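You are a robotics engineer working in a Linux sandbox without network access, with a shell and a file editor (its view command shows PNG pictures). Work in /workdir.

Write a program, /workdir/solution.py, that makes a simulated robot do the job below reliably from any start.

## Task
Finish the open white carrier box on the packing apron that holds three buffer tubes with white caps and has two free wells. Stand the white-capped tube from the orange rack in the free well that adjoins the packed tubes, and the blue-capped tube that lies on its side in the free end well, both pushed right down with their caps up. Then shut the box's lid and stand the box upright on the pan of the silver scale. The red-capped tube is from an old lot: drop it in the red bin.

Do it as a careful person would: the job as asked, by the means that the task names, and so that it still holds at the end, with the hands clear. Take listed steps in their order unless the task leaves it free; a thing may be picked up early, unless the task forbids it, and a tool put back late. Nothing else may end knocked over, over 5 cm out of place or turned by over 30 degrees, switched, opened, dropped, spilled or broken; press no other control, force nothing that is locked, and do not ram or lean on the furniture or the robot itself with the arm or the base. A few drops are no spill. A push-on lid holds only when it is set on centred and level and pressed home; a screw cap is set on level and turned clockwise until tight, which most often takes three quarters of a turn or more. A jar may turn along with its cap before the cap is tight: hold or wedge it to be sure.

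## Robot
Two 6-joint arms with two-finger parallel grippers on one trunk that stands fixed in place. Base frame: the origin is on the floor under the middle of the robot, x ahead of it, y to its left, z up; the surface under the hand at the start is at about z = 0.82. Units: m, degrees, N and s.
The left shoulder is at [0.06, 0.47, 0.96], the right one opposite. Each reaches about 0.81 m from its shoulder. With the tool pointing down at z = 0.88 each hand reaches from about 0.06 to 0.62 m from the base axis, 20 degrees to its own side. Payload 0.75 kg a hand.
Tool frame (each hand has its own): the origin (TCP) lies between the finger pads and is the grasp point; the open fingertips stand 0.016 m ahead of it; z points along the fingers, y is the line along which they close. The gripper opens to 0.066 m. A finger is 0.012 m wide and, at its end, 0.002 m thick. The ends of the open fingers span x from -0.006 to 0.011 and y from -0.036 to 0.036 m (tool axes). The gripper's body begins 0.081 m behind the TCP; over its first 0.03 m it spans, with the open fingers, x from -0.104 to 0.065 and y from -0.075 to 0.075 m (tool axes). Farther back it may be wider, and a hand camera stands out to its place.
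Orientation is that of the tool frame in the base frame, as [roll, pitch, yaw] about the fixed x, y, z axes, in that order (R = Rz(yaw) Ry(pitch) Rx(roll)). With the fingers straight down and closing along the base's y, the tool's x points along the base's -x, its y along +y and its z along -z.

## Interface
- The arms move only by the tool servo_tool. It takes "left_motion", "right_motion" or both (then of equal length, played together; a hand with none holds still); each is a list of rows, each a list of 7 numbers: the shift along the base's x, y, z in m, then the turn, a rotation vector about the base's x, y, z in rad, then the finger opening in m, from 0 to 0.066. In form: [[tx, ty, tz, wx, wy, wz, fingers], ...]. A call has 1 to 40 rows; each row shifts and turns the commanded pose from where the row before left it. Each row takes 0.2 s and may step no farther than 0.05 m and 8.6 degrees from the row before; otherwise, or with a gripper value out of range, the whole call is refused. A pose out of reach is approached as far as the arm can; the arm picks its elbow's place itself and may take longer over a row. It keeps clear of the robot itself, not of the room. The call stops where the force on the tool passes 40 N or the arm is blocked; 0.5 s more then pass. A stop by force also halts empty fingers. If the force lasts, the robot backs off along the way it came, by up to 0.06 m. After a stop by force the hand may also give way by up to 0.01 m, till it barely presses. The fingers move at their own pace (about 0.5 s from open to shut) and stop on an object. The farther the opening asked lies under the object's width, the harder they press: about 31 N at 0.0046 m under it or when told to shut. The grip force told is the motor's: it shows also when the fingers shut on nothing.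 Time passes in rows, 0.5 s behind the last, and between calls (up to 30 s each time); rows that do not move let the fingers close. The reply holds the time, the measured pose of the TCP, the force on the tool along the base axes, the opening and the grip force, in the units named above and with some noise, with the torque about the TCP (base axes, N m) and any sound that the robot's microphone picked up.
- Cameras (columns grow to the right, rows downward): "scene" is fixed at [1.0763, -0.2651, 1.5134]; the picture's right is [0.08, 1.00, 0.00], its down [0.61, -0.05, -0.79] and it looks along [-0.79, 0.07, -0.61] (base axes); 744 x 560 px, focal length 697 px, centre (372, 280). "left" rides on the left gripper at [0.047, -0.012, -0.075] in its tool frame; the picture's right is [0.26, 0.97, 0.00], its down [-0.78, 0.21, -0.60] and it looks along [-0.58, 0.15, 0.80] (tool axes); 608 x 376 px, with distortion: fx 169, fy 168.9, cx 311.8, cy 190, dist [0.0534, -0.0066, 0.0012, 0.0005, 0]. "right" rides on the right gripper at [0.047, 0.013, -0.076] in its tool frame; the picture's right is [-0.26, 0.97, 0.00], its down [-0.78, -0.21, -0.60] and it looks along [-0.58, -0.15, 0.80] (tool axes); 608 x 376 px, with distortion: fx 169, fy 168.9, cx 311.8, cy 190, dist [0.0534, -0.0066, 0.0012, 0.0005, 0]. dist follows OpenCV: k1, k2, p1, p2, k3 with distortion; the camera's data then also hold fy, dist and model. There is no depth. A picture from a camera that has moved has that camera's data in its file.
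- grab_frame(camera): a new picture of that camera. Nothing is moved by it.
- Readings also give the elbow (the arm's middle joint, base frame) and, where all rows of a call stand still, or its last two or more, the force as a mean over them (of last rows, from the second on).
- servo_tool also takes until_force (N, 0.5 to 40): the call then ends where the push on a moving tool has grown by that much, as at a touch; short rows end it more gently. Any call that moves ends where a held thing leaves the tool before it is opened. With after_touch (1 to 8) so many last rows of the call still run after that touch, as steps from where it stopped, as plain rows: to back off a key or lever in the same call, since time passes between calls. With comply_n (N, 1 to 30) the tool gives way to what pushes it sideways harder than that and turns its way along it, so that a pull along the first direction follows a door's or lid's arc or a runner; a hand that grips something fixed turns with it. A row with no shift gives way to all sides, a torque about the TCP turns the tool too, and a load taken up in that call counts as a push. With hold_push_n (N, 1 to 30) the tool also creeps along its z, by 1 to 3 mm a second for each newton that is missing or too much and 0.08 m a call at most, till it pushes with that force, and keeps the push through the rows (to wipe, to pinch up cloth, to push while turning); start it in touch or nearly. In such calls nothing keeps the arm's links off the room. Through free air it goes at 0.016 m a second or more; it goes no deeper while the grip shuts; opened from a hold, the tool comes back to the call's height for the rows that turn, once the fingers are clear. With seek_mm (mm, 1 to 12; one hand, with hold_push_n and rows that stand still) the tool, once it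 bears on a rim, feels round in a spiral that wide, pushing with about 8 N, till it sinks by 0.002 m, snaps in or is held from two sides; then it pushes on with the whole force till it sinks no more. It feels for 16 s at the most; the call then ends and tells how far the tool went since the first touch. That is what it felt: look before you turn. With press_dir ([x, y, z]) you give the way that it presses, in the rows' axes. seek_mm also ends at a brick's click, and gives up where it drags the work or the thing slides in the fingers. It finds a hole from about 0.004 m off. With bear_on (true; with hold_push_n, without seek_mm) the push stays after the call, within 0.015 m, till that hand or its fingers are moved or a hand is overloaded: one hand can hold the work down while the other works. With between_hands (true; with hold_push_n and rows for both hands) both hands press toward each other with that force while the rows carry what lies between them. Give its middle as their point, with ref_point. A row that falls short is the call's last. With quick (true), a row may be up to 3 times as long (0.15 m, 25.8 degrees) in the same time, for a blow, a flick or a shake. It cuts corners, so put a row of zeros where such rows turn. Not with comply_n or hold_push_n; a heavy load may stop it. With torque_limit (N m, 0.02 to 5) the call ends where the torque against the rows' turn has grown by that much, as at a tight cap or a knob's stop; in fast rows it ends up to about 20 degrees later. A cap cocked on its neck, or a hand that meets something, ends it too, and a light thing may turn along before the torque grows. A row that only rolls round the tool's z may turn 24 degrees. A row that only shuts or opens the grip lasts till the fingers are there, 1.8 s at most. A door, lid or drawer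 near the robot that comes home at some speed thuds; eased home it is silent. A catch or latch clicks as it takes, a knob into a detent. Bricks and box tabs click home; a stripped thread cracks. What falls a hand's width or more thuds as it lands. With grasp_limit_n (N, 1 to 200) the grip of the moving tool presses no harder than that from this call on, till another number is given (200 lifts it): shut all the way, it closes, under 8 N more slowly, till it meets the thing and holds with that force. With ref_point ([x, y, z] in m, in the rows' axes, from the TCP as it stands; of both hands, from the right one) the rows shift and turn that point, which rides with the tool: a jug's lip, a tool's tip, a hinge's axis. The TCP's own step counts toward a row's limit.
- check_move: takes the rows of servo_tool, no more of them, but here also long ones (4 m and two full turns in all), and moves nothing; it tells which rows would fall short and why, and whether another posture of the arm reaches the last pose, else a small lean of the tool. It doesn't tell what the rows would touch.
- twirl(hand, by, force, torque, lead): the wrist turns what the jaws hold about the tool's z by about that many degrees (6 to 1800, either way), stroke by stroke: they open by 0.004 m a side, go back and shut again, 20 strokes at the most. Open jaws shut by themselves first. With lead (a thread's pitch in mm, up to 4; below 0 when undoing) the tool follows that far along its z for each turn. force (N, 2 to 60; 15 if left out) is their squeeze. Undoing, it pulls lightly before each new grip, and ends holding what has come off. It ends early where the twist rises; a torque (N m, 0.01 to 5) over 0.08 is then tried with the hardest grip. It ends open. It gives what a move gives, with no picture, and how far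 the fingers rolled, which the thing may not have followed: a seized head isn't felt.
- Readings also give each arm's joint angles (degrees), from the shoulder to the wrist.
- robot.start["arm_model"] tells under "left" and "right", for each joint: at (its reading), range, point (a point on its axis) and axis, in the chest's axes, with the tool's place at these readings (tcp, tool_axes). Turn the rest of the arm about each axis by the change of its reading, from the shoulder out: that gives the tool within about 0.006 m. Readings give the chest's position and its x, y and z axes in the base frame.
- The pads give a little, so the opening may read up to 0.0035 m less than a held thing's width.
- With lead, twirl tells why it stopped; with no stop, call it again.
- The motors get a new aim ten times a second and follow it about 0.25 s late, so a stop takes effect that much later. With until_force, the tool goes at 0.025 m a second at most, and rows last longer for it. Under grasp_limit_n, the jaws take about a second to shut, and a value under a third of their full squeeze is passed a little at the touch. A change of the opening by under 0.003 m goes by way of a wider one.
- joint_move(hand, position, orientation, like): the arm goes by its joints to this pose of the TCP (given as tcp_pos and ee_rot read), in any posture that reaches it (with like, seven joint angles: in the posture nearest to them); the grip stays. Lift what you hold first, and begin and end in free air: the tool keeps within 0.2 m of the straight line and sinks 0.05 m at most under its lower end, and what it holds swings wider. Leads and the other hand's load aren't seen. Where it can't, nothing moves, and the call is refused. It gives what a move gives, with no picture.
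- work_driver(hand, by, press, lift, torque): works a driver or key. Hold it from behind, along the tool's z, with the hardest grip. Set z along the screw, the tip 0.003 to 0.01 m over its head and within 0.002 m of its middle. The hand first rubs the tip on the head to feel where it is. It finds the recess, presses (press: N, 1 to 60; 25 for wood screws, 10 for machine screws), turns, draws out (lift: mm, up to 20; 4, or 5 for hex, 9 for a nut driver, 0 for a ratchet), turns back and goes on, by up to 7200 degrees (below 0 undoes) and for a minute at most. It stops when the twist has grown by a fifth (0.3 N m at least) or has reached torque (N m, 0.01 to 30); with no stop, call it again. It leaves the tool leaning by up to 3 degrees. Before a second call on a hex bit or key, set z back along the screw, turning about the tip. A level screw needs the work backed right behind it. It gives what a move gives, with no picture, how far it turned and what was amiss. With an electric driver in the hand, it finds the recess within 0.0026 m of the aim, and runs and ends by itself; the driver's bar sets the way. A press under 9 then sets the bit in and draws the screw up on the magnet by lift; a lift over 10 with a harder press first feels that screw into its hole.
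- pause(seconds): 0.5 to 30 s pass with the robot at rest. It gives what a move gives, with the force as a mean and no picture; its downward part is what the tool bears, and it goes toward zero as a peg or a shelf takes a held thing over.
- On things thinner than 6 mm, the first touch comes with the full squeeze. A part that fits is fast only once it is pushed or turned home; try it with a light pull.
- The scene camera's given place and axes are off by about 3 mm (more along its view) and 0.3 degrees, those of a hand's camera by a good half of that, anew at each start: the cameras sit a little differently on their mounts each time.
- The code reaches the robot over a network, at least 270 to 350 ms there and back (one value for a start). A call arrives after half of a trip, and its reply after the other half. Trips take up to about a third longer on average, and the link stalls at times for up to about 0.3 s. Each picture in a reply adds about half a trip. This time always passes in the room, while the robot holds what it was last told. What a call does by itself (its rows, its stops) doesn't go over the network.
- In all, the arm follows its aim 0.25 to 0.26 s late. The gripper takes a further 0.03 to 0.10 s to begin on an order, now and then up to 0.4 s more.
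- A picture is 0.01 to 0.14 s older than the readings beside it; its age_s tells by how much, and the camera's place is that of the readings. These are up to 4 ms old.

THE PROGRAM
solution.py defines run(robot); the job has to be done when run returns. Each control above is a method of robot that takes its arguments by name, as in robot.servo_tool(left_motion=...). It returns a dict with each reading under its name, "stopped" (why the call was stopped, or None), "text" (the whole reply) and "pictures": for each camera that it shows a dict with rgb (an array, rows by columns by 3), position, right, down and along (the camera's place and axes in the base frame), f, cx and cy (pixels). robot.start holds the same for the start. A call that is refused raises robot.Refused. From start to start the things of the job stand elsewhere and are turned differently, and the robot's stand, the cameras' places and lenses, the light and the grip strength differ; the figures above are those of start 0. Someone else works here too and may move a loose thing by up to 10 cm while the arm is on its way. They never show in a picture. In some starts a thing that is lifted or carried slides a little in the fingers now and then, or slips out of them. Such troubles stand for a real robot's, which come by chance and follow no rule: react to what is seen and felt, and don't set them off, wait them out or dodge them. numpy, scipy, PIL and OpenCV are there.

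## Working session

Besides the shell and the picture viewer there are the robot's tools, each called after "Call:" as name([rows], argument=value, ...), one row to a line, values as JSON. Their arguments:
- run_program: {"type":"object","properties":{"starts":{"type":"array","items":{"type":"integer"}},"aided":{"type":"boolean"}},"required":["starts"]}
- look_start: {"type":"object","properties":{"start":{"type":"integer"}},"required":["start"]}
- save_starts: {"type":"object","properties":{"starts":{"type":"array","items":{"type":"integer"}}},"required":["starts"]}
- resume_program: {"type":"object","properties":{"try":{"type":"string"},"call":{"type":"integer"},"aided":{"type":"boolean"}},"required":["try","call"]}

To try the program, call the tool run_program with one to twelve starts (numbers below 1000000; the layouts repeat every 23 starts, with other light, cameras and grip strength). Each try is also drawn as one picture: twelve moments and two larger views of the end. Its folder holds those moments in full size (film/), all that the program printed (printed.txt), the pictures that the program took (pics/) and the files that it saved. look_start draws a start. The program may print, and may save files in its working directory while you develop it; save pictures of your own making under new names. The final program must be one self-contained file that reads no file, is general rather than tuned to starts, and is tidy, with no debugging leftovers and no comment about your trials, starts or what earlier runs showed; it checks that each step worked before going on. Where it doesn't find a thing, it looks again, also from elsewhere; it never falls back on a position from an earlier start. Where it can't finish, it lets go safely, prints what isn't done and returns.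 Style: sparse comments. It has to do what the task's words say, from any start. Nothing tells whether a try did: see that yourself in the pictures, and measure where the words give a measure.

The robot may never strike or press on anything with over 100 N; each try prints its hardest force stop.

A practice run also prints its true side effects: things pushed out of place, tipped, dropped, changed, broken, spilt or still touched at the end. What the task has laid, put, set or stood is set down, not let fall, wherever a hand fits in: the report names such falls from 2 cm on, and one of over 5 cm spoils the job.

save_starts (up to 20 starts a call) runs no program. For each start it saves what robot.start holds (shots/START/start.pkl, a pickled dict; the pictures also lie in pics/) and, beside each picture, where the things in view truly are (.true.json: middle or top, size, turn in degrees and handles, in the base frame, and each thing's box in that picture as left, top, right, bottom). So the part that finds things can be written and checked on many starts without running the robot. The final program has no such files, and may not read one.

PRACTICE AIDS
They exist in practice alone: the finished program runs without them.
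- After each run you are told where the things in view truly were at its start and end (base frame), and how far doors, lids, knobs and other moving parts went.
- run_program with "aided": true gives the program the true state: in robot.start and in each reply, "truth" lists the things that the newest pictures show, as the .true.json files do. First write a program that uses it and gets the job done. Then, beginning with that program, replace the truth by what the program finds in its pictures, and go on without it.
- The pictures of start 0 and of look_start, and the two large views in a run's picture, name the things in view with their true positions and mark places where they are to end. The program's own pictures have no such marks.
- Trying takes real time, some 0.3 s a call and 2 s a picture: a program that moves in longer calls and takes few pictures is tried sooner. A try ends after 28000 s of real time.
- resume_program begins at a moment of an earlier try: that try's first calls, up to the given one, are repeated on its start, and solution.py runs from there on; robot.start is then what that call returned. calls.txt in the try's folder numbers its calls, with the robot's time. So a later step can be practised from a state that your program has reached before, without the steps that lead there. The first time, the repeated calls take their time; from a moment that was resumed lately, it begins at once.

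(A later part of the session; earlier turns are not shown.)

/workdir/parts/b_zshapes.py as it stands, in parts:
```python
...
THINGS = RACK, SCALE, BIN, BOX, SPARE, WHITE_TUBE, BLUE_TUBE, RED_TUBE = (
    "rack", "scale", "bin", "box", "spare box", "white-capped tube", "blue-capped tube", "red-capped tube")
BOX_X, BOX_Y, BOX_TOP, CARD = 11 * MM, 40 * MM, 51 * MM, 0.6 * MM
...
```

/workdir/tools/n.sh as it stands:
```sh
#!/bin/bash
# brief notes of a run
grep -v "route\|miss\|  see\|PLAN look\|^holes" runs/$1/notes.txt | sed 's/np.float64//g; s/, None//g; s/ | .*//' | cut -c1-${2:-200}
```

```bash
cd /workdir; for s in 46 43 47; do echo "== $s"; tools/n.sh 024_start$s 110 | grep -av "^tip\|PLAN watch\|^gripped\|HUNT . \|HUNT .*[0-9] . [a-z -]*$" | sed 's/-capped tube//' | awk '!/^HUNT/ || $5>0.25' | cut -c1-100; done
```

```text
== 46
cwd /workdir/runs/024_start46
HUNT 11 l spare box 0.20 (0.585 0.652 177)
HUNT 14 r spare box 0.16 (0.430 -0.526 -83)
HUNT 17 l spare box 0.20 (0.560 0.121 7)
HUNT 21 l box 0.70 (0.407 0.085 -0)
HUNT 23 l box 0.71 (0.407 0.087 -0)
STEP stand the white in its well 23 143.8
PLAN take the white 0.13 ['right', 'h10 l55', '']
held [4.5 -0.1 10.2] 57.5537307141774
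PLAN put the white in 0.11 [10]
FAULT drop white [0.4659 0.0303 0.97  ] 37
TROUBLE Lost('the white is not where it was') 39
SEATED 0.22 tint -0.00 proud -2.5 [([0.4, 0.08, 0.845], 0, -90.0)] [([0.4, 0.08, 0.845], 0, -90.0), 
PLAN get at the lid 0.01 ['left', 'h0 l0']
pressed [0.5 -15.5 46.5] [ 3.3 -5.4  6.1]
SEATED 0.18 tint -0.00 proud -1.0 [([0.4, 0.08, 0.845], 0, -90.0)] [([0.4, 0.08, 0.845], 0, -90.0), 
TROUBLE Lost('the white is not where it was') 51
HUNT 53 s white 0.37 (0.422 -0.082 -91)
HUNT 55 r white 0.55 (0.434 -0.089 -84)
PLAN take the white 0.47 ['right', 'h96 l14', '']
held [3.6 0.0 12.3] 75.80443492502138
PLAN put the white in 0.14 [10]
IN after 1
SEATED 0.87 tint 0.52 proud 0.4 [([0.4, 0.064, 0.845], 0, 24.0)] [([0.399, 0.079, 0.845], 0, -91.0),
STEP stand the blue in its well 104 380.0
HUNT 122 r blue 0.33 (0.593 -0.041 -178)
HUNT 125 l blue 0.33 (0.582 0.210 -92)
HUNT 131 l blue 0.35 (0.643 0.584 -30)
TROUBLE Missing('the blue is nowhere to be seen') 134
FAILED the blue is nowhere to be seen
STEP drop the red in the bin 134 486.5
HUNT 136 s red 0.77 (0.551 -0.334 -17)
HUNT 138 r red 0.86 (0.549 -0.336 -17)
PLAN take the red 0.20 ['right', 'h0 l0', '']
held [-10.3 -0.1 12.5] 86.57843931293377
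PLAN reach the bin 0.20 ['']
FAULT drop red [ 0.4708 -0.3993  0.9491] 152
TROUBLE Lost('the red is not where it was') 154
HUNT 158 r red 0.63 (0.406 -0.360 -34)
HUNT 160 r red 0.70 (0.406 -0.360 -37)
PLAN take the red 0.34 ['right', 'h0 l0', '']
held [15.7 -0.1 11.6] 88.42772553381955
PLAN reach the bin 0.20 ['']
PLAN reach the bin 0.20 ['']
IN BIN 205 4480 0.9964285714285714 0.7999927
== 43
cwd /workdir/runs/024_start43
STEP stand the white in its well 6 58.1
PLAN take the white 1.09 ['left', 'h-10 l35', '']
held [3.3 -0.1 10.3] 37.05719056794697
PLAN put the white in 0.04 [0]
FAULT drop white [0.5059 0.2393 0.9934] 20
TROUBLE Lost('the white is not where it was') 22
SEATED 0.12 tint -0.01 proud 1.6 [([0.4, 0.33, 0.845], 0, -90.0)] [([0.4, 0.33, 0.845], 0, -90.0), (
PLAN get at the lid 0.09 ['left', 'h90 l12']
pressed [1.1 -16.5 45.1] [ 2.5 -1.4  6. ]
SEATED 0.21 tint -0.01 proud 2.1 [([0.4, 0.33, 0.845], 0, -90.0)] [([0.4, 0.33, 0.845], 0, -90.0), (
TROUBLE Lost('the white is not where it was') 32
HUNT 34 s white 0.64 (0.514 0.197 -101)
HUNT 36 l white 0.46 (0.511 0.192 -101)
PLAN take the white 1.26 ['left', 'h79 l20', '']
held [3.4 0.1 12.3] 69.16406225651396
PLAN put the white in 0.14 [10]
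IN after 1
SEATED 0.69 tint -0.00 proud 0.3 [([0.402, 0.317, 0.845], 0, 86.0)] [([0.401, 0.331, 0.845], 0, -89.
STEP stand the blue in its well 81 267.5
HUNT 83 s blue 0.73 (0.438 0.159 -81)
HUNT 85 l blue 0.73 (0.437 0.159 -83)
PLAN take the blue 0.39 ['left', 'h96 l14', '']
held [3.1 -0.2 13.1] 73.77721583592059
PLAN put the blue in 0.17 [20]
FAULT drop blue [0.4207 0.2539 0.955 ] 99
TROUBLE Lost('the blue is not where it was') 101
SEATED 0.00 tint -0.06 proud -0.0 [([0.402, 0.317, 0.845], 0, 86.0)] [([0.401, 0.331, 0.845], 0, -89
PLAN get at the lid 0.06 ['left', 'h0 l0']
pressed [0.6 -29.6 47.7] [ 1.9 -0.8  5.8]
SEATED 0.00 tint -0.03 proud -0.0 [([0.402, 0.317, 0.845], 0, 86.0)] [([0.401, 0.331, 0.845], 0, -89
TROUBLE Lost('the blue is not where it was') 111
HUNT 123 l blue 0.67 (0.540 0.357 -132)
HUNT 125 l blue 0.56 (0.538 0.354 -129)
PLAN take the blue 1.68 ['left', 'h51 l7', '']
held [2.5 0.4 12.7] 80.74089633500536
PLAN put the blue in 0.63 [30]
TROUBLE Lost('the box is not where it was') 239
TROUBLE Missing('the box is nowhere to be seen') 254
PLAN set the blue down 6.35 ['', '']
FAILED the box is nowhere to be seen
STEP drop the red in the bin 258 781.3
HUNT 261 s red 0.79 (0.554 -0.083 -16)
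HUNT 263 r red 0.57 (0.527 -0.066 -92)
PLAN take the red 1.38 ['right', 'h88 l30', '']
held [-9.9 0.0 6.6] 58.3920410724165
PLAN reach the bin 0.15 ['']
FAULT drop red [ 0.4143 -0.0959  0.9463] 277
TROUBLE Lost('the red is not where it was') 279
HUNT 281 s red 0.78 (0.356 -0.055 179)
HUNT 283 r red 0.67 (0.356 -0.055 -179)
PLAN take the red 0.26 ['right', 'h0 l0', '']
held [-11.9 -0.0 13.7] 86.81126274800472
PLAN reach the bin 0.15 ['']
PLAN reach the bin 0.15 ['']
IN BIN 233 4480 0.9502232142857143 0.8017556
== 47
cwd /workdir/runs/024_start47
STEP stand the white in its well 7 59.4
PLAN take the white 0.25 ['right', 'h40 l45', '']
held [3.7 -0.0 10.3] 46.69565086532501
PLAN put the white in 0.20 [10]
FAULT drop white [0.4905 0.0053 0.994 ] 21
TROUBLE Lost('the white is not where it was') 23
SEATED 0.23 tint -0.02 proud -2.5 [([0.4, 0.08, 0.845], 0, -90.0)] [([0.4, 0.08, 0.845], 0, -90.0), 
PLAN get at the lid 0.04 ['left', 'h0 l0']
pressed [-0.9 -15.7 46.0] [ 2.9 -3.   5.2]
SEATED 0.21 tint -0.02 proud -2.3 [([0.4, 0.08, 0.845], 0, -90.0)] [([0.4, 0.08, 0.845], 0, -90.0), 
TROUBLE Lost('the white is not where it was') 33
HUNT 35 s white 0.43 (0.369 0.002 -89)
HUNT 37 r white 0.38 (0.422 0.021 171)
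HUNT 39 r white 0.35 (0.432 -0.092 -85)
HUNT 42 l white 0.50 (0.432 -0.093 -87)
HUNT 44 l white 0.32 (0.400 0.121 89)
HUNT 46 l white 0.38 (0.435 -0.093 -78)
HUNT 48 s white 0.41 (0.370 0.002 -89)
HUNT 50 l white 0.51 (0.432 0.019 168)
PLAN take the white 2.52 ['left', 'h-12 l7', '']
held [2.8 -0.1 12.7] 80.16789740503518
PLAN put the white in 0.29 [0]
TROUBLE Lost('the box is not where it was') 66
HUNT 69 r box 0.67 (0.363 0.105 -31)
HUNT 71 r box 0.66 (0.363 0.105 -31)
PLAN put the white in 0.37 [20]
IN after 1
SEATED 0.85 tint -0.00 proud -0.0 [([0.356, 0.091, 0.845], 0, 75.0)] [([0.363, 0.105, 0.845], 0, -12
STEP stand the blue in its well 110 456.6
HUNT 112 s blue 0.44 (0.432 -0.095 -85)
HUNT 114 r blue 0.81 (0.432 -0.093 -84)
PLAN take the blue 0.82 ['right', 'h96 l14', '']
held [2.7 -0.0 11.5] 75.17398965084824
PLAN put the blue in 0.55 [40]
FAULT drop blue [ 0.4187 -0.0601  0.915 ] 128
TROUBLE Lost('the blue is not where it was') 130
SEATED 0.14 tint -0.05 proud -3.1 [([0.356, 0.091, 0.845], 0, 75.0)] [([0.363, 0.105, 0.845], 0, -12
PLAN get at the lid 0.03 ['left', 'h0 l0']
pressed [0.7 -30.1 47.5] [ 1.2 -3.1  5.5]
SEATED 0.14 tint -0.05 proud 0.3 [([0.356, 0.091, 0.845], 0, 75.0)] [([0.363, 0.105, 0.845], 0, -121
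TROUBLE Lost('the blue is not where it was') 141
HUNT 143 s blue 0.58 (0.460 -0.110 120)
HUNT 145 r blue 0.68 (0.459 -0.107 126)
PLAN take the blue 1.27 ['right', 'h-55 l14', '']
held [3.1 0.0 12.4] 73.54584232437735
PLAN put the blue in 0.48 [40]
IN after 1
SEATED 0.40 tint 0.35 proud 0.3 [([0.348, 0.079, 0.845], 0, -106.0)] [([0.363, 0.105, 0.845], 0, -12
STEP shut the lid 181 662.7
PLAN get at the lid 0.03 ['left', 'h0 l0']
folded thud
pressed [-1.6 -0.6 52.9] [ 6.8 -7.4 16.4]
LID [0.59 0.48 0.26] [([0.366, 0.103, 0.845], 0, -121.0), ([0.364, 0.104, 0.871], -0.0)]
STEP stand the box on the scale 208 725.8
PLAN carry the box 0.34 ['right', '']
PLAN reach the scale 0.00 [180]
over [([0.369, -0.182, 0.872], 1, 90.0), ([0.372, -0.182, 0.897], -0.0)] [ 0.3657 -0.1854  0.8474]
WEIGHED [([0.368, -0.179, 0.863], 0, 90.0), ([0.37, -0.179, 0.889], -0.0)] [ 0.3645 -0.1813  0.838 ]
STEP drop the red in the bin 228 780.8
HUNT 230 s red 0.84 (0.543 -0.345 -19)
HUNT 232 r red 0.98 (0.534 -0.376 -41)
PLAN take the red 0.07 ['right', 'h0 l0', '']
held [-10.8 -0.1 11.3] 89.30071245251031
PLAN reach the bin 0.06 ['']
FAULT drop red [ 0.4418 -0.3438  0.9468] 246
TROUBLE Lost('the red is not where it was') 248
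HUNT 250 s red 0.64 (0.450 -0.343 -10)
HUNT 252 r red 0.79 (0.450 -0.344 -13)
PLAN take the red 0.24 ['right', 'h167 l15', '']
held [16.3 0.0 9.2] 73.41819252627832
PLAN reach the bin 0.06 ['']
PLAN reach the bin 0.06 ['']
IN BIN 188 4480 0.9258928571428572 0.81957155
```

```bash
cd /workdir && wc -l parts/*.py && cat parts/a_geom.py parts/b_view.py parts/b_zfit.py parts/b_zshapes.py
```

```text
  119 parts/a_geom.py
   97 parts/b_view.py
  217 parts/b_zfit.py
  190 parts/b_zshapes.py
  244 parts/c_arm.py
   99 parts/d_world.py
  186 parts/e_rig.py
  225 parts/f_find.py
  437 parts/g_job.py
 1814 total
"""Packs two tubes into a carrier box, shuts it, stands it on the scale and bins the old tube."""
from collections import namedtuple
from contextlib import suppress
from itertools import product

import cv2
import numpy as np
from scipy.spatial import cKDTree
from scipy.spatial.transform import Rotation

MM = 0.001
X, Y, Z = np.eye(3)


class Failed(Exception):
    """A step could not be done."""


class Unreachable(Failed):
    """No arm has a good way to a place."""


class Missing(Failed):
    """A thing was looked for everywhere in vain."""


class Lost(Failed):
    """A thing is not where it was thought to be."""

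    def __init__(self, name):
        super().__init__(f"the {name} is not where it was")
        self.name = name


# ---------------------------------------------------------------- geometry

def unit(v):
    v = np.asarray(v, float)
    return v / np.maximum(np.linalg.norm(v, axis=-1, keepdims=True), 1e-12)


def norm(v):
    return float(np.linalg.norm(v))


def turn(w):
    return cv2.Rodrigues(np.asarray(w, float))[0]


def about(axis, degrees):
    return turn(unit(axis) * np.radians(degrees))


def rotvec(R):
    return Rotation.from_matrix(R).as_rotvec()


def angle(a, b):
    return float(np.degrees(np.arccos(np.clip(unit(a) @ unit(b), -1, 1))))


def heading(v):
    return float(np.degrees(np.arctan2(v[1], v[0])))


def wrap(degrees):
    return (degrees + 180) % 360 - 180


def aligning(a, b):
    """The shortest rotation that takes direction a to direction b."""
    return about(np.cross(a, b), angle(a, b))


class Pose:
    def __init__(self, p=(0, 0, 0), R=None):
        self.p = np.array(p, float)
        self.R = np.eye(3) if R is None else np.array(R, float)

    def __matmul__(self, other):
        if isinstance(other, Pose):
            return Pose(self.R @ other.p + self.p, self.R @ other.R)
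        return np.asarray(other, float) @ self.R.T + self.p

    @property
    def inv(self):
        return Pose(-self.R.T @ self.p, self.R.T)

    @property
    def yaw(self):
        return heading(self.R[:, 0])

    def shifted(self, d):
        return Pose(self.p + d, self.R)

    def nudged(self, d):
        """Shifted by d[:3] and turned by d[3:], both in its own axes."""
        return self @ Pose(d[:3], turn(d[3:]))

    def minus(self, other):
        d = other.inv @ self
        return np.r_[d.p, rotvec(d.R)]

    def toward(self, other, share):
        return self.nudged(other.minus(self) * share)


def flat(x, y, z, yaw):
    return Pose((x, y, z), about(Z, yaw))


def tool_axes(head, lean, roll=0.0):
    """Fingers leaning from straight down toward a heading; at roll 0 the camera is beneath them."""
    return about(Z, head) @ about(Y, -lean) @ np.diag([-1.0, 1.0, -1.0]) @ about(Z, roll)


def holding(R, place, point):
    """The pose with these axes that has one of its points at a place."""
    return Pose(place - R @ point, R)


# ---------------------------------------------------------------- pictures

GREY, BLUE, RED, ORANGE = range(4)


def tints(image):
    """Each colour's logarithm, less what is usual for grey of that brightness in the picture."""
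    logs, bright = np.log(image + 25), image.mean(axis=2)
    logs -= logs.mean(axis=2, keepdims=True)
    greyish, levels = np.ptp(logs, axis=2) < 0.33, np.linspace(15, 255, 17)
    groups = [logs[greyish & (np.abs(bright - level) < 8)] for level in levels]
    usual = np.array([(level, *np.median(group, axis=0)) for level, group in zip(levels, groups) if len(group) > 200])
    return logs - np.dstack([np.interp(bright, usual[:, 0], usual[:, i]) for i in (1, 2, 3)]).astype(np.float32)


class View:
    """A picture with its camera; `pose` may be corrected once something known is seen."""

    def __init__(self, picture):
        self.rgb = np.asarray(picture["rgb"])
        self.height, self.width = self.rgb.shape[:2]
        axes = np.array([picture["right"], picture["down"], picture["along"]]).T
        self.pose = Pose(picture["position"], Rotation.from_matrix(axes).as_matrix())
        self.f = np.array([picture["f"], picture.get("fy", picture["f"])])
        self.centre = np.array([picture["cx"], picture["cy"]]) - 0.5
        self.dist = np.array(picture.get("dist", np.zeros(5)), float)
        self.free = np.ones((self.height, self.width), np.uint8)
        image = cv2.GaussianBlur(self.rgb.astype(np.float32), (0, 0), 0.6)
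        grey = np.log(image.mean(axis=2) + 25)
        r, g, b = cv2.split(tints(image))
        self.channels = [grey, np.maximum(2 * b - r - g, -0.06), r - g - np.abs(g - b), (r + g) / 2 - b]
        self.glare = cv2.erode(image.min(axis=2), np.ones((3, 3), np.uint8)) > 248
        steepest = [np.percentile(np.hypot(*np.gradient(g)), 99) for g in (grey, cv2.GaussianBlur(grey, (0, 0), 2))]
        self.softness = np.clip(2 / np.sqrt(max((steepest[0] / steepest[1]) ** 2 - 1, 0.1)), 1, 1.7)
        self._slopes = {}

    def project(self, points, pose=None):
        c = (pose or self.pose).inv @ points
        xy = c[..., :2] / np.maximum(c[..., 2:], 1e-4)
        x, y = xy[..., 0], xy[..., 1]
        r2 = np.minimum(x * x + y * y, 5.5)
        k1, k2, p1, p2, k3 = self.dist
        bent = xy * (1 + r2 * (k1 + r2 * (k2 + r2 * k3)))[..., None]
        x, y = np.clip(x, -2.4, 2.4), np.clip(y, -2.4, 2.4)
        bent += np.stack([2 * p1 * x * y + p2 * (r2 + 2 * x * x), p1 * (r2 + 2 * y * y) + 2 * p2 * x * y], -1)
        return np.clip(bent * self.f + self.centre, -3000, 3000)

    def ray(self, pixels):
        pixels = np.asarray(pixels, float)
        xy = ((pixels - self.centre) / self.f).reshape(-1, 1, 2)
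        xy = cv2.undistortPoints(xy, np.eye(3), self.dist).reshape(pixels.shape)
        return unit(np.concatenate([xy, np.ones_like(xy[..., :1])], -1) @ self.pose.R.T)

    def onto(self, pixels, z):
        ray = self.ray(pixels)
        return self.pose.p + ray * (z - self.pose.p[2]) / np.minimum(ray[..., 2:], -1e-3)

    def sees(self, pixels, margin=2):
        u, v = np.round(pixels[..., 0]).astype(int), np.round(pixels[..., 1]).astype(int)
        inside = (u >= margin) & (u < self.width - margin) & (v >= margin) & (v < self.height - margin)
        return inside & (self.free[np.clip(v, 0, self.height - 1), np.clip(u, 0, self.width - 1)] > 0)

    def patches(self, channel, size, contrast):
        """Marks the patches under a size that stand out in a channel; the darker ones if the contrast is negative."""
        image = cv2.GaussianBlur(self.channels[channel], (0, 0), 1) * np.sign(contrast)
        return cv2.morphologyEx(image, cv2.MORPH_TOPHAT, np.ones((size, size), np.uint8)) > abs(contrast)

    def contrast(self, places, radius, channel, sign=1, rank=-2):
        """By how much each place stands out from a level circle around it; from all but a sample of it, by default."""
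        image = cv2.GaussianBlur(self.channels[channel], (0, 0), 0.7) * sign
        around = self.project(places[:, None] + ring(0 * Z, radius, n=12)[:, :3])
        rivals = np.sort(np.where(self.sees(around, 0), sample(image, around), -9))[:, rank]
        return sample(image, self.project(places[:, None]))[:, 0] - rivals

    def slopes(self, blur):
        """Each channel's slope, scaled toward unit length where it is strong."""
        if blur not in self._slopes:
            soft = [cv2.GaussianBlur(c, (0, 0), blur) for c in self.channels]
            slope = np.array([np.dstack([cv2.Sobel(c, -1, 1, 0), cv2.Sobel(c, -1, 0, 1)]) / 8 for c in soft])
            size = np.linalg.norm(slope, axis=-1, keepdims=True)
            self._slopes[blur] = slope / (size + 0.02 / blur) * self.free[..., None]
        return self._slopes[blur]


def cover(mask, pixels, value, margin):
    hull = cv2.convexHull(np.round(pixels).astype(np.int32))
    cv2.fillConvexPoly(mask, hull, value)
    cv2.polylines(mask, [hull], True, value, 2 * margin + 1)


def sample(image, pixels, method=cv2.INTER_LINEAR):
    pixels = np.asarray(pixels, np.float32)
    grid = pixels.reshape(-1, pixels.shape[-2] if pixels.ndim > 1 else 1, 2)
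    out = cv2.remap(image, grid, None, method, borderMode=cv2.BORDER_REPLICATE)
    return out.reshape(pixels.shape[:-1] + image.shape[2:])


# ---------------------------------------------------------------- fitting shapes to edges
# An edge sample is a row: point, tangent, direction of its brighter side (or 0), channel, weight,
# and the weight with which it is missed if the picture lacks it.

def edge_rows(points, tangents, bright=None, channel=GREY, weight=1.0, due=1.0):
    rows = np.zeros((len(points), 12))
    rows[:, :3], rows[:, 3:6], rows[:, 9:] = points, unit(tangents), (channel, weight, due * weight)
    if bright is not None:
        rows[:, 6:9] = bright
    return rows


def segment(a, b, *look, step=2.5 * MM, **more):
    a, b = np.asarray(a, float), np.asarray(b, float)
    n = max(2, round(norm(b - a) / step))
    return edge_rows(a + np.outer((np.arange(n) + 0.5) / n, b - a), b - a, *look, **more)


def ring(centre, radius, outward=0, n=16, **look):
    """A level circle; outward is 1 if it is brighter outside, -1 if inside."""
    a = np.arange(n) * 2 * np.pi / n
    spokes = np.c_[np.cos(a), np.sin(a), 0 * a]
    return edge_rows(centre + radius * spokes, np.cross(Z, spokes), outward * spokes, **look)


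def clear_of_plates(rows, eye, plates):
    """The samples that no plate (corner, side, side) hides from the eye."""
    sight, keep = eye - rows[:, :3], np.ones(len(rows), bool)
    for corner, u, v in plates:
        n = np.cross(u, v)
        s = (corner - rows[:, :3]) @ n / (sight @ n + 1e-18)
        hit = rows[:, :3] + s[:, None] * sight - corner
        a, b = hit @ u / (u @ u), hit @ v / (v @ v)
        keep &= ~((s * np.linalg.norm(sight, axis=1) > 1.5 * MM) & (s < 1) & (a > 0) & (a < 1) & (b > 0) & (b < 1))
    return rows[keep]


def projected(view, pose, rows):
    """Pixels, picture normals and polarities of the samples."""
    points = rows[:, :3]
    at, along, toward = view.project(pose @ np.array([points, points + 0.2 * MM * rows[:, 3:6], points + 0.2 * MM * rows[:, 6:9]]))
    normal = unit((along - at)[:, ::-1] * (-1, 1))
    return at, normal, np.sign(((toward - at) * normal).sum(1))


def in_picture(view, pose, rows):
    """The samples that are in sight, and their projection."""
    at, normal, polarity = projected(view, pose, rows)
    ahead = (view.pose.inv @ (pose @ rows[:, :3]))[:, 2] > 0.015
    keep = view.sees(at, 3) & ahead
    return rows[keep], at[keep], normal[keep], polarity[keep]


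def pixel_jacobian(view, pose, points):
    base = view.project(pose @ points)
    return np.stack([(view.project(pose.nudged(1e-5 * e) @ points) - base) / 1e-5 for e in np.eye(6)], -1)


def find_edges(view, rows, at, normal, polarity, reach):
    """Offset along the normal of the likeliest edge near each sample, and its strength (0 to 1)."""
    steps = np.arange(-reach - 1.5, reach + 1.6, 0.5)
    profile = np.zeros((len(rows), len(steps)), np.float32)
    tangent = normal[:, ::-1] * (1, -1)
    for channel in np.unique(rows[:, 9]).astype(int):
        m = rows[:, 9] == channel
        line = at[m, None] + steps[:, None] * normal[m, None]
        profile[m] = sum(sample(view.channels[channel], line + s * tangent[m, None], cv2.INTER_CUBIC) for s in (-1, 0, 1)) / 3
    slope = profile[:, 2:] - profile[:, :-2]
    slope = np.where(polarity[:, None] == 0, np.abs(slope), slope * polarity[:, None])
    left, mid, right, steps = slope[:, :-2], slope[:, 1:-1], slope[:, 2:], steps[2:-2]
    strength = np.maximum(mid, 0) / (np.abs(mid) + 0.03 / view.softness ** 2)
    merit = np.where((mid >= left) & (mid >= right), np.sqrt(np.maximum(mid, 0)), 0) * np.exp(-(steps / reach) ** 2)
    i, best = np.arange(len(rows)), merit.argmax(1)
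    l, m, r = left[i, best], mid[i, best], right[i, best]
    offset = steps[best] + 0.25 * np.clip((l - r) / np.minimum(l - 2 * m + r, -1e-6), -1, 1)
    return offset, np.where(merit[i, best] > 0, strength[i, best], 0)


class Fit:
    def __init__(self, pose, cov, score, seen, cost):
        self.pose, self.cov, self.score, self.seen, self.cost = pose, cov, score, seen, cost
        self.merit = score - 0.006 * cost


def fit(shape, views, prior, cov, begin=None, reaches=(4, 3, 2, 1.5, 1.5)):
    """Moves a shape from its prior pose onto the edges in the views."""
    pose, known = begin or prior, np.linalg.inv(cov)
    for reach in reaches:
        J, offsets, weights, seen, glaring = [np.zeros((0, 6))], [[]], [[]], 0.0, 0.0
        for view in views:
            rows, at, normal, polarity = in_picture(view, pose, shape(pose.inv @ view.pose.p))
            if len(rows):
                offset, strength = find_edges(view, rows, at, normal, polarity, reach)
                J.append(np.einsum("ni,nij->nj", normal, pixel_jacobian(view, pose, rows[:, :3])))
                offsets.append(offset)
                weights.append(strength * rows[:, 10])
                seen += rows[:, 11].sum()
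                glaring += rows[:, 11] @ view.glare[tuple(np.round(at).astype(int).T[::-1])]
        J, offsets, weights = np.vstack(J), np.concatenate(offsets), np.concatenate(weights)
        d, pull = np.zeros(6), prior.minus(pose)
        for width in np.linspace(reach, 0.3 * reach, 4):
            w = weights / (1 + ((offsets - J @ d) / width) ** 2) ** 2
            info = J.T @ (w[:, None] * J) + known
            d = np.linalg.solve(info, J.T @ (w * offsets) + known @ pull)
        pose = pose.nudged(d)
    score = (weights * np.exp(-((offsets - J @ d) / 0.9) ** 2)).sum() / max(seen - 0.7 * glaring, 12)
    away = pose.minus(prior)
    return Fit(pose, np.linalg.inv(info), score, seen, away @ known @ away)


def agreement(view, rows, pixels, normal, polarity, blur):
    """How well the picture's slopes suit the samples, for many trial placings at once."""
    u = np.clip(pixels[..., 0] + 0.5, 0, view.width - 1).astype(int)
    v = np.clip(pixels[..., 1] + 0.5, 0, view.height - 1).astype(int)
    slope = view.slopes(blur)[rows[:, 9].astype(int), v, u]
    across = slope[..., 0] * normal[:, 0] + slope[..., 1] * normal[:, 1]
    across = np.where(polarity == 0, np.abs(across), np.maximum(across * polarity, 0))
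    return across ** 2 @ rows[:, 10]


def search(shape, views, prior, cov, tries=16000, keep=6):
    """Like fit, but first tries poses from all over the prior."""
    random, root, known = np.random.default_rng(0), np.linalg.cholesky(cov), np.linalg.inv(cov)
    sights = [(view, *in_picture(view, prior, shape(prior.inv @ view.pose.p))) for view in views]
    sights = [(view, *[a[::1 + len(a) // 130] for a in rest]) for view, *rest in sights if len(rest[0])]
    if not sights:
        return Fit(prior, cov, 0.0, 0.0, 0.0)
    J = np.concatenate([pixel_jacobian(view, prior, rows[:, :3]) for view, rows, *_ in sights]).reshape(-1, 6)
    motion = J.T @ J / len(J)

    def rate(nudges, blur):
        turns, total = Rotation.from_rotvec(nudges[:, 3:]).as_matrix(), 0
        for view, rows, _, normal, polarity in sights:
            pixels = view.project(prior @ (rows[:, :3] @ turns.transpose(0, 2, 1) + nudges[:, None, :3]))
            total += agreement(view, rows, pixels, normal, polarity, blur)
        return total / sum(s[1][:, 10].sum() for s in sights) - 0.002 * (nudges @ known * nudges).sum(1)

    def peaks(nudges, scores, n, apart):
        found = []
        while len(found) < n and scores.max() > -9:
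            found.append(nudges[scores.argmax()])
            d = nudges - found[-1]
            scores = np.where((d @ motion * d).sum(1) < apart ** 2, -9, scores)
        return np.array(found)

    nudges = random.standard_normal((tries, 6)) @ root.T * 1.15
    nudges = peaks(nudges, np.concatenate([rate(part, 2.0) for part in np.array_split(nudges, 8)]), 5 * keep, 3)
    for size in (1.2, 0.6):
        near = np.linalg.cholesky(np.linalg.inv(motion / size ** 2 + 4 * known))
        trials = nudges[:, None] + np.vstack([np.zeros(6), random.standard_normal((60, 6)) @ near.T])
        scores = rate(trials.reshape(-1, 6), 1.2).reshape(len(nudges), -1)
        nudges = trials[np.arange(len(nudges)), scores.argmax(1)]
    fits = [fit(shape, views, prior, cov, prior.nudged(d), (3, 2, 1.5)) for d in peaks(nudges, scores.max(1), keep, 2)]
    best = max(fits, key=lambda f: f.merit)
    return fit(shape, views, prior, cov, best.pose, (2.5, 2, 1.5, 1.5))


def clutter(view, shape, pose):
    """How busy the picture is right around a shape, from 0 to 1."""
    inside = np.zeros_like(view.free)
    at = projected(view, pose, shape(pose.inv @ view.pose.p))[0]
    cv2.fillConvexPoly(inside, cv2.convexHull(np.round(at).astype(np.int32)), 1)
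    apart = cv2.distanceTransform(1 - inside, cv2.DIST_L2, 3)
    around = view.slopes(1.6)[GREY][(apart > 4) & (apart < 14) & (view.free > 0)]
    return float((around ** 2).sum() / max(len(around), 1))


def hunt(view, shape, rest, spot, pixels, keep=8):
    """Fits of a shape that rests like `rest` at any heading, with a spot of it at one of the pixels; best first."""
    level, trials = (rest @ spot)[2], []
    tiles = (pixels // (view.f[0] / 8)) @ (1000, 1)
    for tile in np.unique(tiles):
        choices = pixels[tiles == tile]
        centre, yaw = choices.mean(0), 0.0
        middle, places = view.onto(centre, level), view.onto(choices, level)
        while yaw < 360:
            R = about(Z, yaw) @ rest.R
            pose = Pose(middle - R @ spot, R)
            rows = shape(pose.inv @ view.pose.p)
            rows = rows[::1 + len(rows) // 70]
            at, normal, polarity = projected(view, pose, rows)
            scores = agreement(view, rows, at + (choices - centre)[:, None], normal, polarity, 1.6) / rows[:, 10].sum()
            trials.append((scores.max(), Pose(places[scores.argmax()] - R @ spot, R)))
            yaw += np.clip(500 / np.ptp(at, axis=0).max(), 5, 15)
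    picked = []
    for _, pose in sorted(trials, key=lambda trial: -trial[0]):
        if len(picked) < 4 * keep and all(norm(pose.p - p.p) > 0.01 or norm(rotvec(pose.R @ p.R.T)) > 0.6 for p in picked):
            picked.append(pose)
    cov = level_spread(rest, [0.003, 0.003, 0.002], [1, 1, 5])

    def ranked(fits):
        for found in fits:
            unseen = 1 - found.seen / shape(found.pose.inv @ view.pose.p)[:, 11].sum()
            found.merit -= 0.4 * clutter(view, shape, found.pose) + 0.6 * max(unseen - 0.15, 0)
        return sorted(fits, key=lambda found: -found.merit)

    fits = ranked([fit(shape, [view], pose, cov, reaches=(3, 2, 1.5)) for pose in picked])
    return ranked([search(shape, [view], found.pose, cov, 1200, 2) for found in fits[:keep]])


def level_spread(pose, shift, degrees):
    """A covariance given along the base's axes, in the axes of a pose."""
    axes = np.kron(np.eye(2), pose.R)
    return axes.T @ spread(shift, degrees) @ axes


def spread(shift, degrees):
    """Covariance of a pose in its own axes."""
    return np.diag(np.r_[np.ones(3) * shift, np.radians(np.ones(3) * degrees)] ** 2 + 1e-12)


def carrier(source, target):
    """Takes a small motion of a frame to that of another frame that is rigid with it."""
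    d = target.inv @ source
    return np.block([[d.R, np.cross(d.p, d.R.T).T], [np.zeros((3, 3)), d.R]])


# ---------------------------------------------------------------- the things
# The carrier's frame: origin under its middle, x toward the hinge, y toward the packed end.

BENCH = 0.82
THINGS = RACK, SCALE, BIN, BOX, SPARE, WHITE_TUBE, BLUE_TUBE, RED_TUBE = (
    "rack", "scale", "bin", "box", "spare box", "white-capped tube", "blue-capped tube", "red-capped tube")
BOX_X, BOX_Y, BOX_TOP, CARD = 11 * MM, 40 * MM, 51 * MM, 0.6 * MM
PITCH, WELL_FLOOR, WELL_MOUTH = 15 * MM, 2 * MM, 32.5 * MM
LID, FLAP = 22 * MM, 11 * MM
TUBE, CAP, CAP_R, BODY_R = 47 * MM, 9 * MM, 6.5 * MM, 5.25 * MM
STRIPE = (28.7 * MM, 1.8 * MM, 32.8 * MM)


def lid_axes(lid):
    a = np.radians(lid)
    return np.array([-np.cos(a), 0, np.sin(a)]), np.array([-np.sin(a), 0, -np.cos(a)])


def box_plates(lid):
    a, b, h = BOX_X - CARD / 2, BOX_Y - CARD / 2, BOX_TOP
    out, inward = lid_axes(lid)
    hinge = np.array([BOX_X, -b, h])
    return [(np.array([-a, -b, 0]), 2 * b * Y, h * Z), (np.array([a, -b, 0]), 2 * b * Y, h * Z),
            (np.array([-a, -b, 0]), 2 * a * X, h * Z), (np.array([-a, b, 0]), 2 * a * X, h * Z),
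            (hinge, 2 * b * Y, LID * out), (hinge + LID * out, 2 * b * Y, FLAP * inward)]


def cap_rings(tubes):
    return [ring((0, (2 - i) * PITCH, WELL_FLOOR + TUBE), 6.2 * MM, -1, 14) for i in range(tubes)]


def box_shape(tubes, lid=120.0):
    a, b, h, c = BOX_X, BOX_Y, BOX_TOP, CARD
    level, thick, reach = STRIPE
    rim = [segment((c - a, c - b, h), (c - a, b - c, h), -X)]
    rim += [segment((c - a, s * (b - c), h), (a - c, s * (b - c), h), s * Y, step=1.5 * MM) for s in (-1, 1)]
    stripe = [segment((-a, -reach, level + s * thick / 2), (-a, reach, level + s * thick / 2), -s * Z, BLUE, 0.7)
              for s in (-1, 1)]

    def shape(eye):
        front, back, ends = eye[0] < -a, eye[0] > a, [eye[1] < -b, eye[1] > b]
        parts = (rim + cap_rings(tubes) if lid > 45 else []) + (stripe if eye[0] < -a - 0.25 * norm(eye - level * Z) else [])
        for sx, side in ((-1, front), (1, back)):
            if side:
                parts.append(segment((sx * a, -b, 0), (sx * a, b, 0), weight=0.6))
            for sy, end in zip((-1, 1), ends):
                if side or end:
                    parts.append(segment((sx * a, sy * b, 0), (sx * a, sy * b, h), weight=0.7))
        for sy, end in zip((-1, 1), ends):
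            if end:
                parts.append(segment((-a, sy * b, 0), (a, sy * b, 0), weight=0.6))
        out, _ = lid_axes(lid)
        corners = [np.array([a, s * b, h]) for s in (-1, 1)]
        parts += [segment(p, p + LID * out, weight=0.4) for p in corners]
        parts.append(segment(corners[0] + LID * out, corners[1] + LID * out, weight=0.4))
        if lid <= 45 or back:
            parts.append(segment(*corners, weight=0.4))
        return clear_of_plates(np.vstack(parts), eye, box_plates(lid))

    return shape


FEET = np.array([(x, y, 0) for x in (-14, 14) for y in (-58, 58)]) * MM


def spare_shape(eye):
    """The other box, by the black fixture that it stands in."""
    parts, wall = [segment((-BOX_X, -BOX_Y, BOX_TOP), (-BOX_X, BOX_Y, BOX_TOP), weight=0.5)], 0.021 * Z
    for out, along, inner in ((21.5 * MM * X, 66.5 * MM * Y, BOX_X * X), (66.5 * MM * Y, 21.5 * MM * X, BOX_Y * Y)):
        for s in (-1, 1):
            near = (eye - s * out) @ (s * out) > 0
            middle, side = s * out - 0.006 * Z * near, (BOX_X, BOX_Y, 0) - inner
            parts.append(segment(middle - along, middle + along, s * out + (eye - middle) * near, step=5 * MM))
            if near:
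                parts.append(segment(s * inner + wall - side, s * inner + wall + side, Z, weight=1.5))
    parts.append(segment((0.022, -BOX_Y, 0.07), (0.022, BOX_Y, 0.07), weight=0.3))
    parts += [segment((s * BOX_X, t * BOX_Y, 0.022), (s * BOX_X, t * BOX_Y, BOX_TOP), weight=0.5) for s in (-1, 1) for t in (-1, 1)]
    return clear_of_plates(np.vstack(parts), eye, box_plates(120)[:5])


# A tube's frame: origin in the middle of its cap, z away from its tip. The label's blue band goes only part way round.
TIP, BAND = (CAP / 2 - TUBE) * Z, -28.8 * MM * Z


def tube_shape(channel=None, upright=False):
    """The cap's colour is in the channel; a white cap that stands upright is brightest on top."""
    look = {} if channel is None else {"channel": channel}

    def shape(eye):
        across = unit(eye * (1, 1, 0))
        side, parts = np.cross(Z, across), []
        for radius, low, high, cap in ((BODY_R, TIP, -CAP / 2 * Z, False), (CAP_R, -CAP / 2 * Z, CAP / 2 * Z, True)):
            near = min(radius / norm(eye[:2]), 0.9)
            for s in (-1, 1):
                out = radius * (near * across + s * np.sqrt(1 - near ** 2) * side)
                parts.append(segment(out + low, out + high, -out if cap and look else None,
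                                     step=(1.2 if cap else 2) * MM, **(look if cap else {})))
        lit = upright and not look and unit(eye)[2] > 0.25
        for radius, level, up, cap in ((BODY_R, TIP[2], -1, False), (CAP_R, -CAP / 2, -1, True), (CAP_R, CAP / 2, 1, True)):
            if lit and up > 0:
                parts.append(ring(level * Z, 6.2 * MM, -1, 24))
                continue
            rows = ring(level * Z, radius, n=24, **(look if cap else {}))
            rows[:, 6:9] = -up * Z * bool(cap and look)
            far = (eye[2] - level) * up > 0 and (up > 0 or not cap)
            parts.append(rows[rows[:, :3] @ across / radius * (-1 if far else 1) > 0.3])
        for s in (-1, 1):
            rows = ring(BAND + s * 1.1 * MM * Z, BODY_R, n=24, channel=BLUE, due=0.25)
            rows[:, 6:9] = -s * Z
            parts.append(rows[rows[:, :3] @ across > 0.4 * BODY_R])
        return np.vstack(parts)

    return shape


RACK_X, RACK_Y, RACK_TOP = 68 * MM, 29 * MM, 22 * MM
RACK_HOLES = np.array([(26 * MM * i, 13 * MM * j, RACK_TOP) for i in range(-2, 3) for j in (-1, 1)])


def rack_shape(eye):
    parts = [ring(hole, 6.3 * MM, 1, 8, weight=0.7) for hole in RACK_HOLES]
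    for out, along in ((RACK_X * X, RACK_Y * Y), (RACK_Y * Y, RACK_X * X)):
        for out in (out, -out):
            level = 0 * Z if (eye - out) @ out > 0 else RACK_TOP * Z
            parts.append(segment(out - along + level, out + along + level, -out - (eye - level) * (level[2] == 0),
                                 ORANGE, step=5 * MM))
    return np.vstack(parts)


# The scale's frame: x away from its display.
SCALE_X, SCALE_Y, SCALE_TOP, PAN = 77 * MM, 69.5 * MM, 18 * MM, np.array([18, 0, 18]) * MM


def scale_shape(eye):
    r, up = 19 * MM, SCALE_TOP * Z
    parts = [ring(up + np.array([-58, -45, 2]) * MM, 9 * MM, 1, 12)]
    for s in (-1, 1):
        parts += [segment(up + (r - SCALE_X, s * SCALE_Y, 0), up + (SCALE_X - r, s * SCALE_Y, 0), step=6 * MM),
                  segment(up + (s * SCALE_X, r - SCALE_Y, 0), up + (s * SCALE_X, SCALE_Y - r, 0), step=6 * MM),
                  segment(up + (-0.058 + s * 0.012, -0.03, 0), up + (-0.058 + s * 0.012, 0.03, 0), step=6 * MM),
                  segment(up + (-0.07, s * 0.03, 0), up + (-0.046, s * 0.03, 0), step=6 * MM)]
        for t in (-1, 1):
            arc = ring(up + (s * (SCALE_X - r), t * (SCALE_Y - r), 0), r, n=20)
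            parts.append(arc[(s * arc[:, 4] > 0.1) & (-t * arc[:, 3] > 0.1)])
    return np.vstack(parts)


# The bin's frame: y away from its low end.
BIN_CORNERS = np.array([(i * x, j * y, z) for x, y, z in ((46, 65, 0), (48.5, 67.5, 68)) for i in (-1, 1) for j in (-1, 1)]) * MM


def bin_shape(eye):
    middle = BIN_CORNERS.mean(0)
    sight = (BIN_CORNERS - eye) @ aligning(Z, middle - eye)
    outline = BIN_CORNERS[cv2.convexHull((sight[:, :2] / sight[:, 2:]).astype(np.float32), returnPoints=False)[:, 0]]
    return np.vstack([segment(a, b, 2 * middle - a - b, RED, step=7 * MM) for a, b in zip(outline, np.roll(outline, 1, 0))
                      if min(a[2], b[2]) == 0 or max(a[1], b[1]) > 0])


# A finger's inner face in the tool's x and z, and its thickness there.
FINGER = np.array([[-2, 16, 2], [8.5, 16, 2], [19, -20, 12], [30, -52, 19], [26, -60, 19], [-16, -60, 19],
                   [-17, -52, 19], [-10, -20, 12]]) * MM


def finger_corners(width, side):
    x, z, thick = FINGER.T
    return np.vstack([np.c_[x, side * (width / 2 + t), z] for t in (0 * thick, thick)])


def finger_shape(width):
    parts = []
    for s in (-1, 1):
        low, high, low_back, high_back = np.array(
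            [(-1.3, 0, 16), (8.3, 0, 16), (-11.1, 2.4 * s, -14), (14.4, 13.6 * s, -14)]) * MM + s * width / 2 * Y
        parts += [segment(low, high, Z - s * Y, step=1.4 * MM), segment(low, low_back, -X - s * Y, step=3.2 * MM),
                  segment(high, high_back, X, step=3.2 * MM)]
    return lambda eye: np.vstack(parts)


def block_points(low, high, step=0.02):
    axes = [np.linspace(a, b, int((b - a) / step) + 2) for a, b in zip(low, high)]
    return np.stack(np.meshgrid(*axes), -1).reshape(-1, 3)


HAND_PARTS = [block_points(np.array(low) * MM, np.array(high) * MM) for low, high in (
    ((-22, -75, -125), (30, 75, -81)), ((35, -24, -100), (65, 24, -75)),
    ((-104, -23, -125), (-25, 23, -81)), ((-35, -35, -235), (35, 35, -130)))]
HAND_BODY = np.vstack(HAND_PARTS)
```

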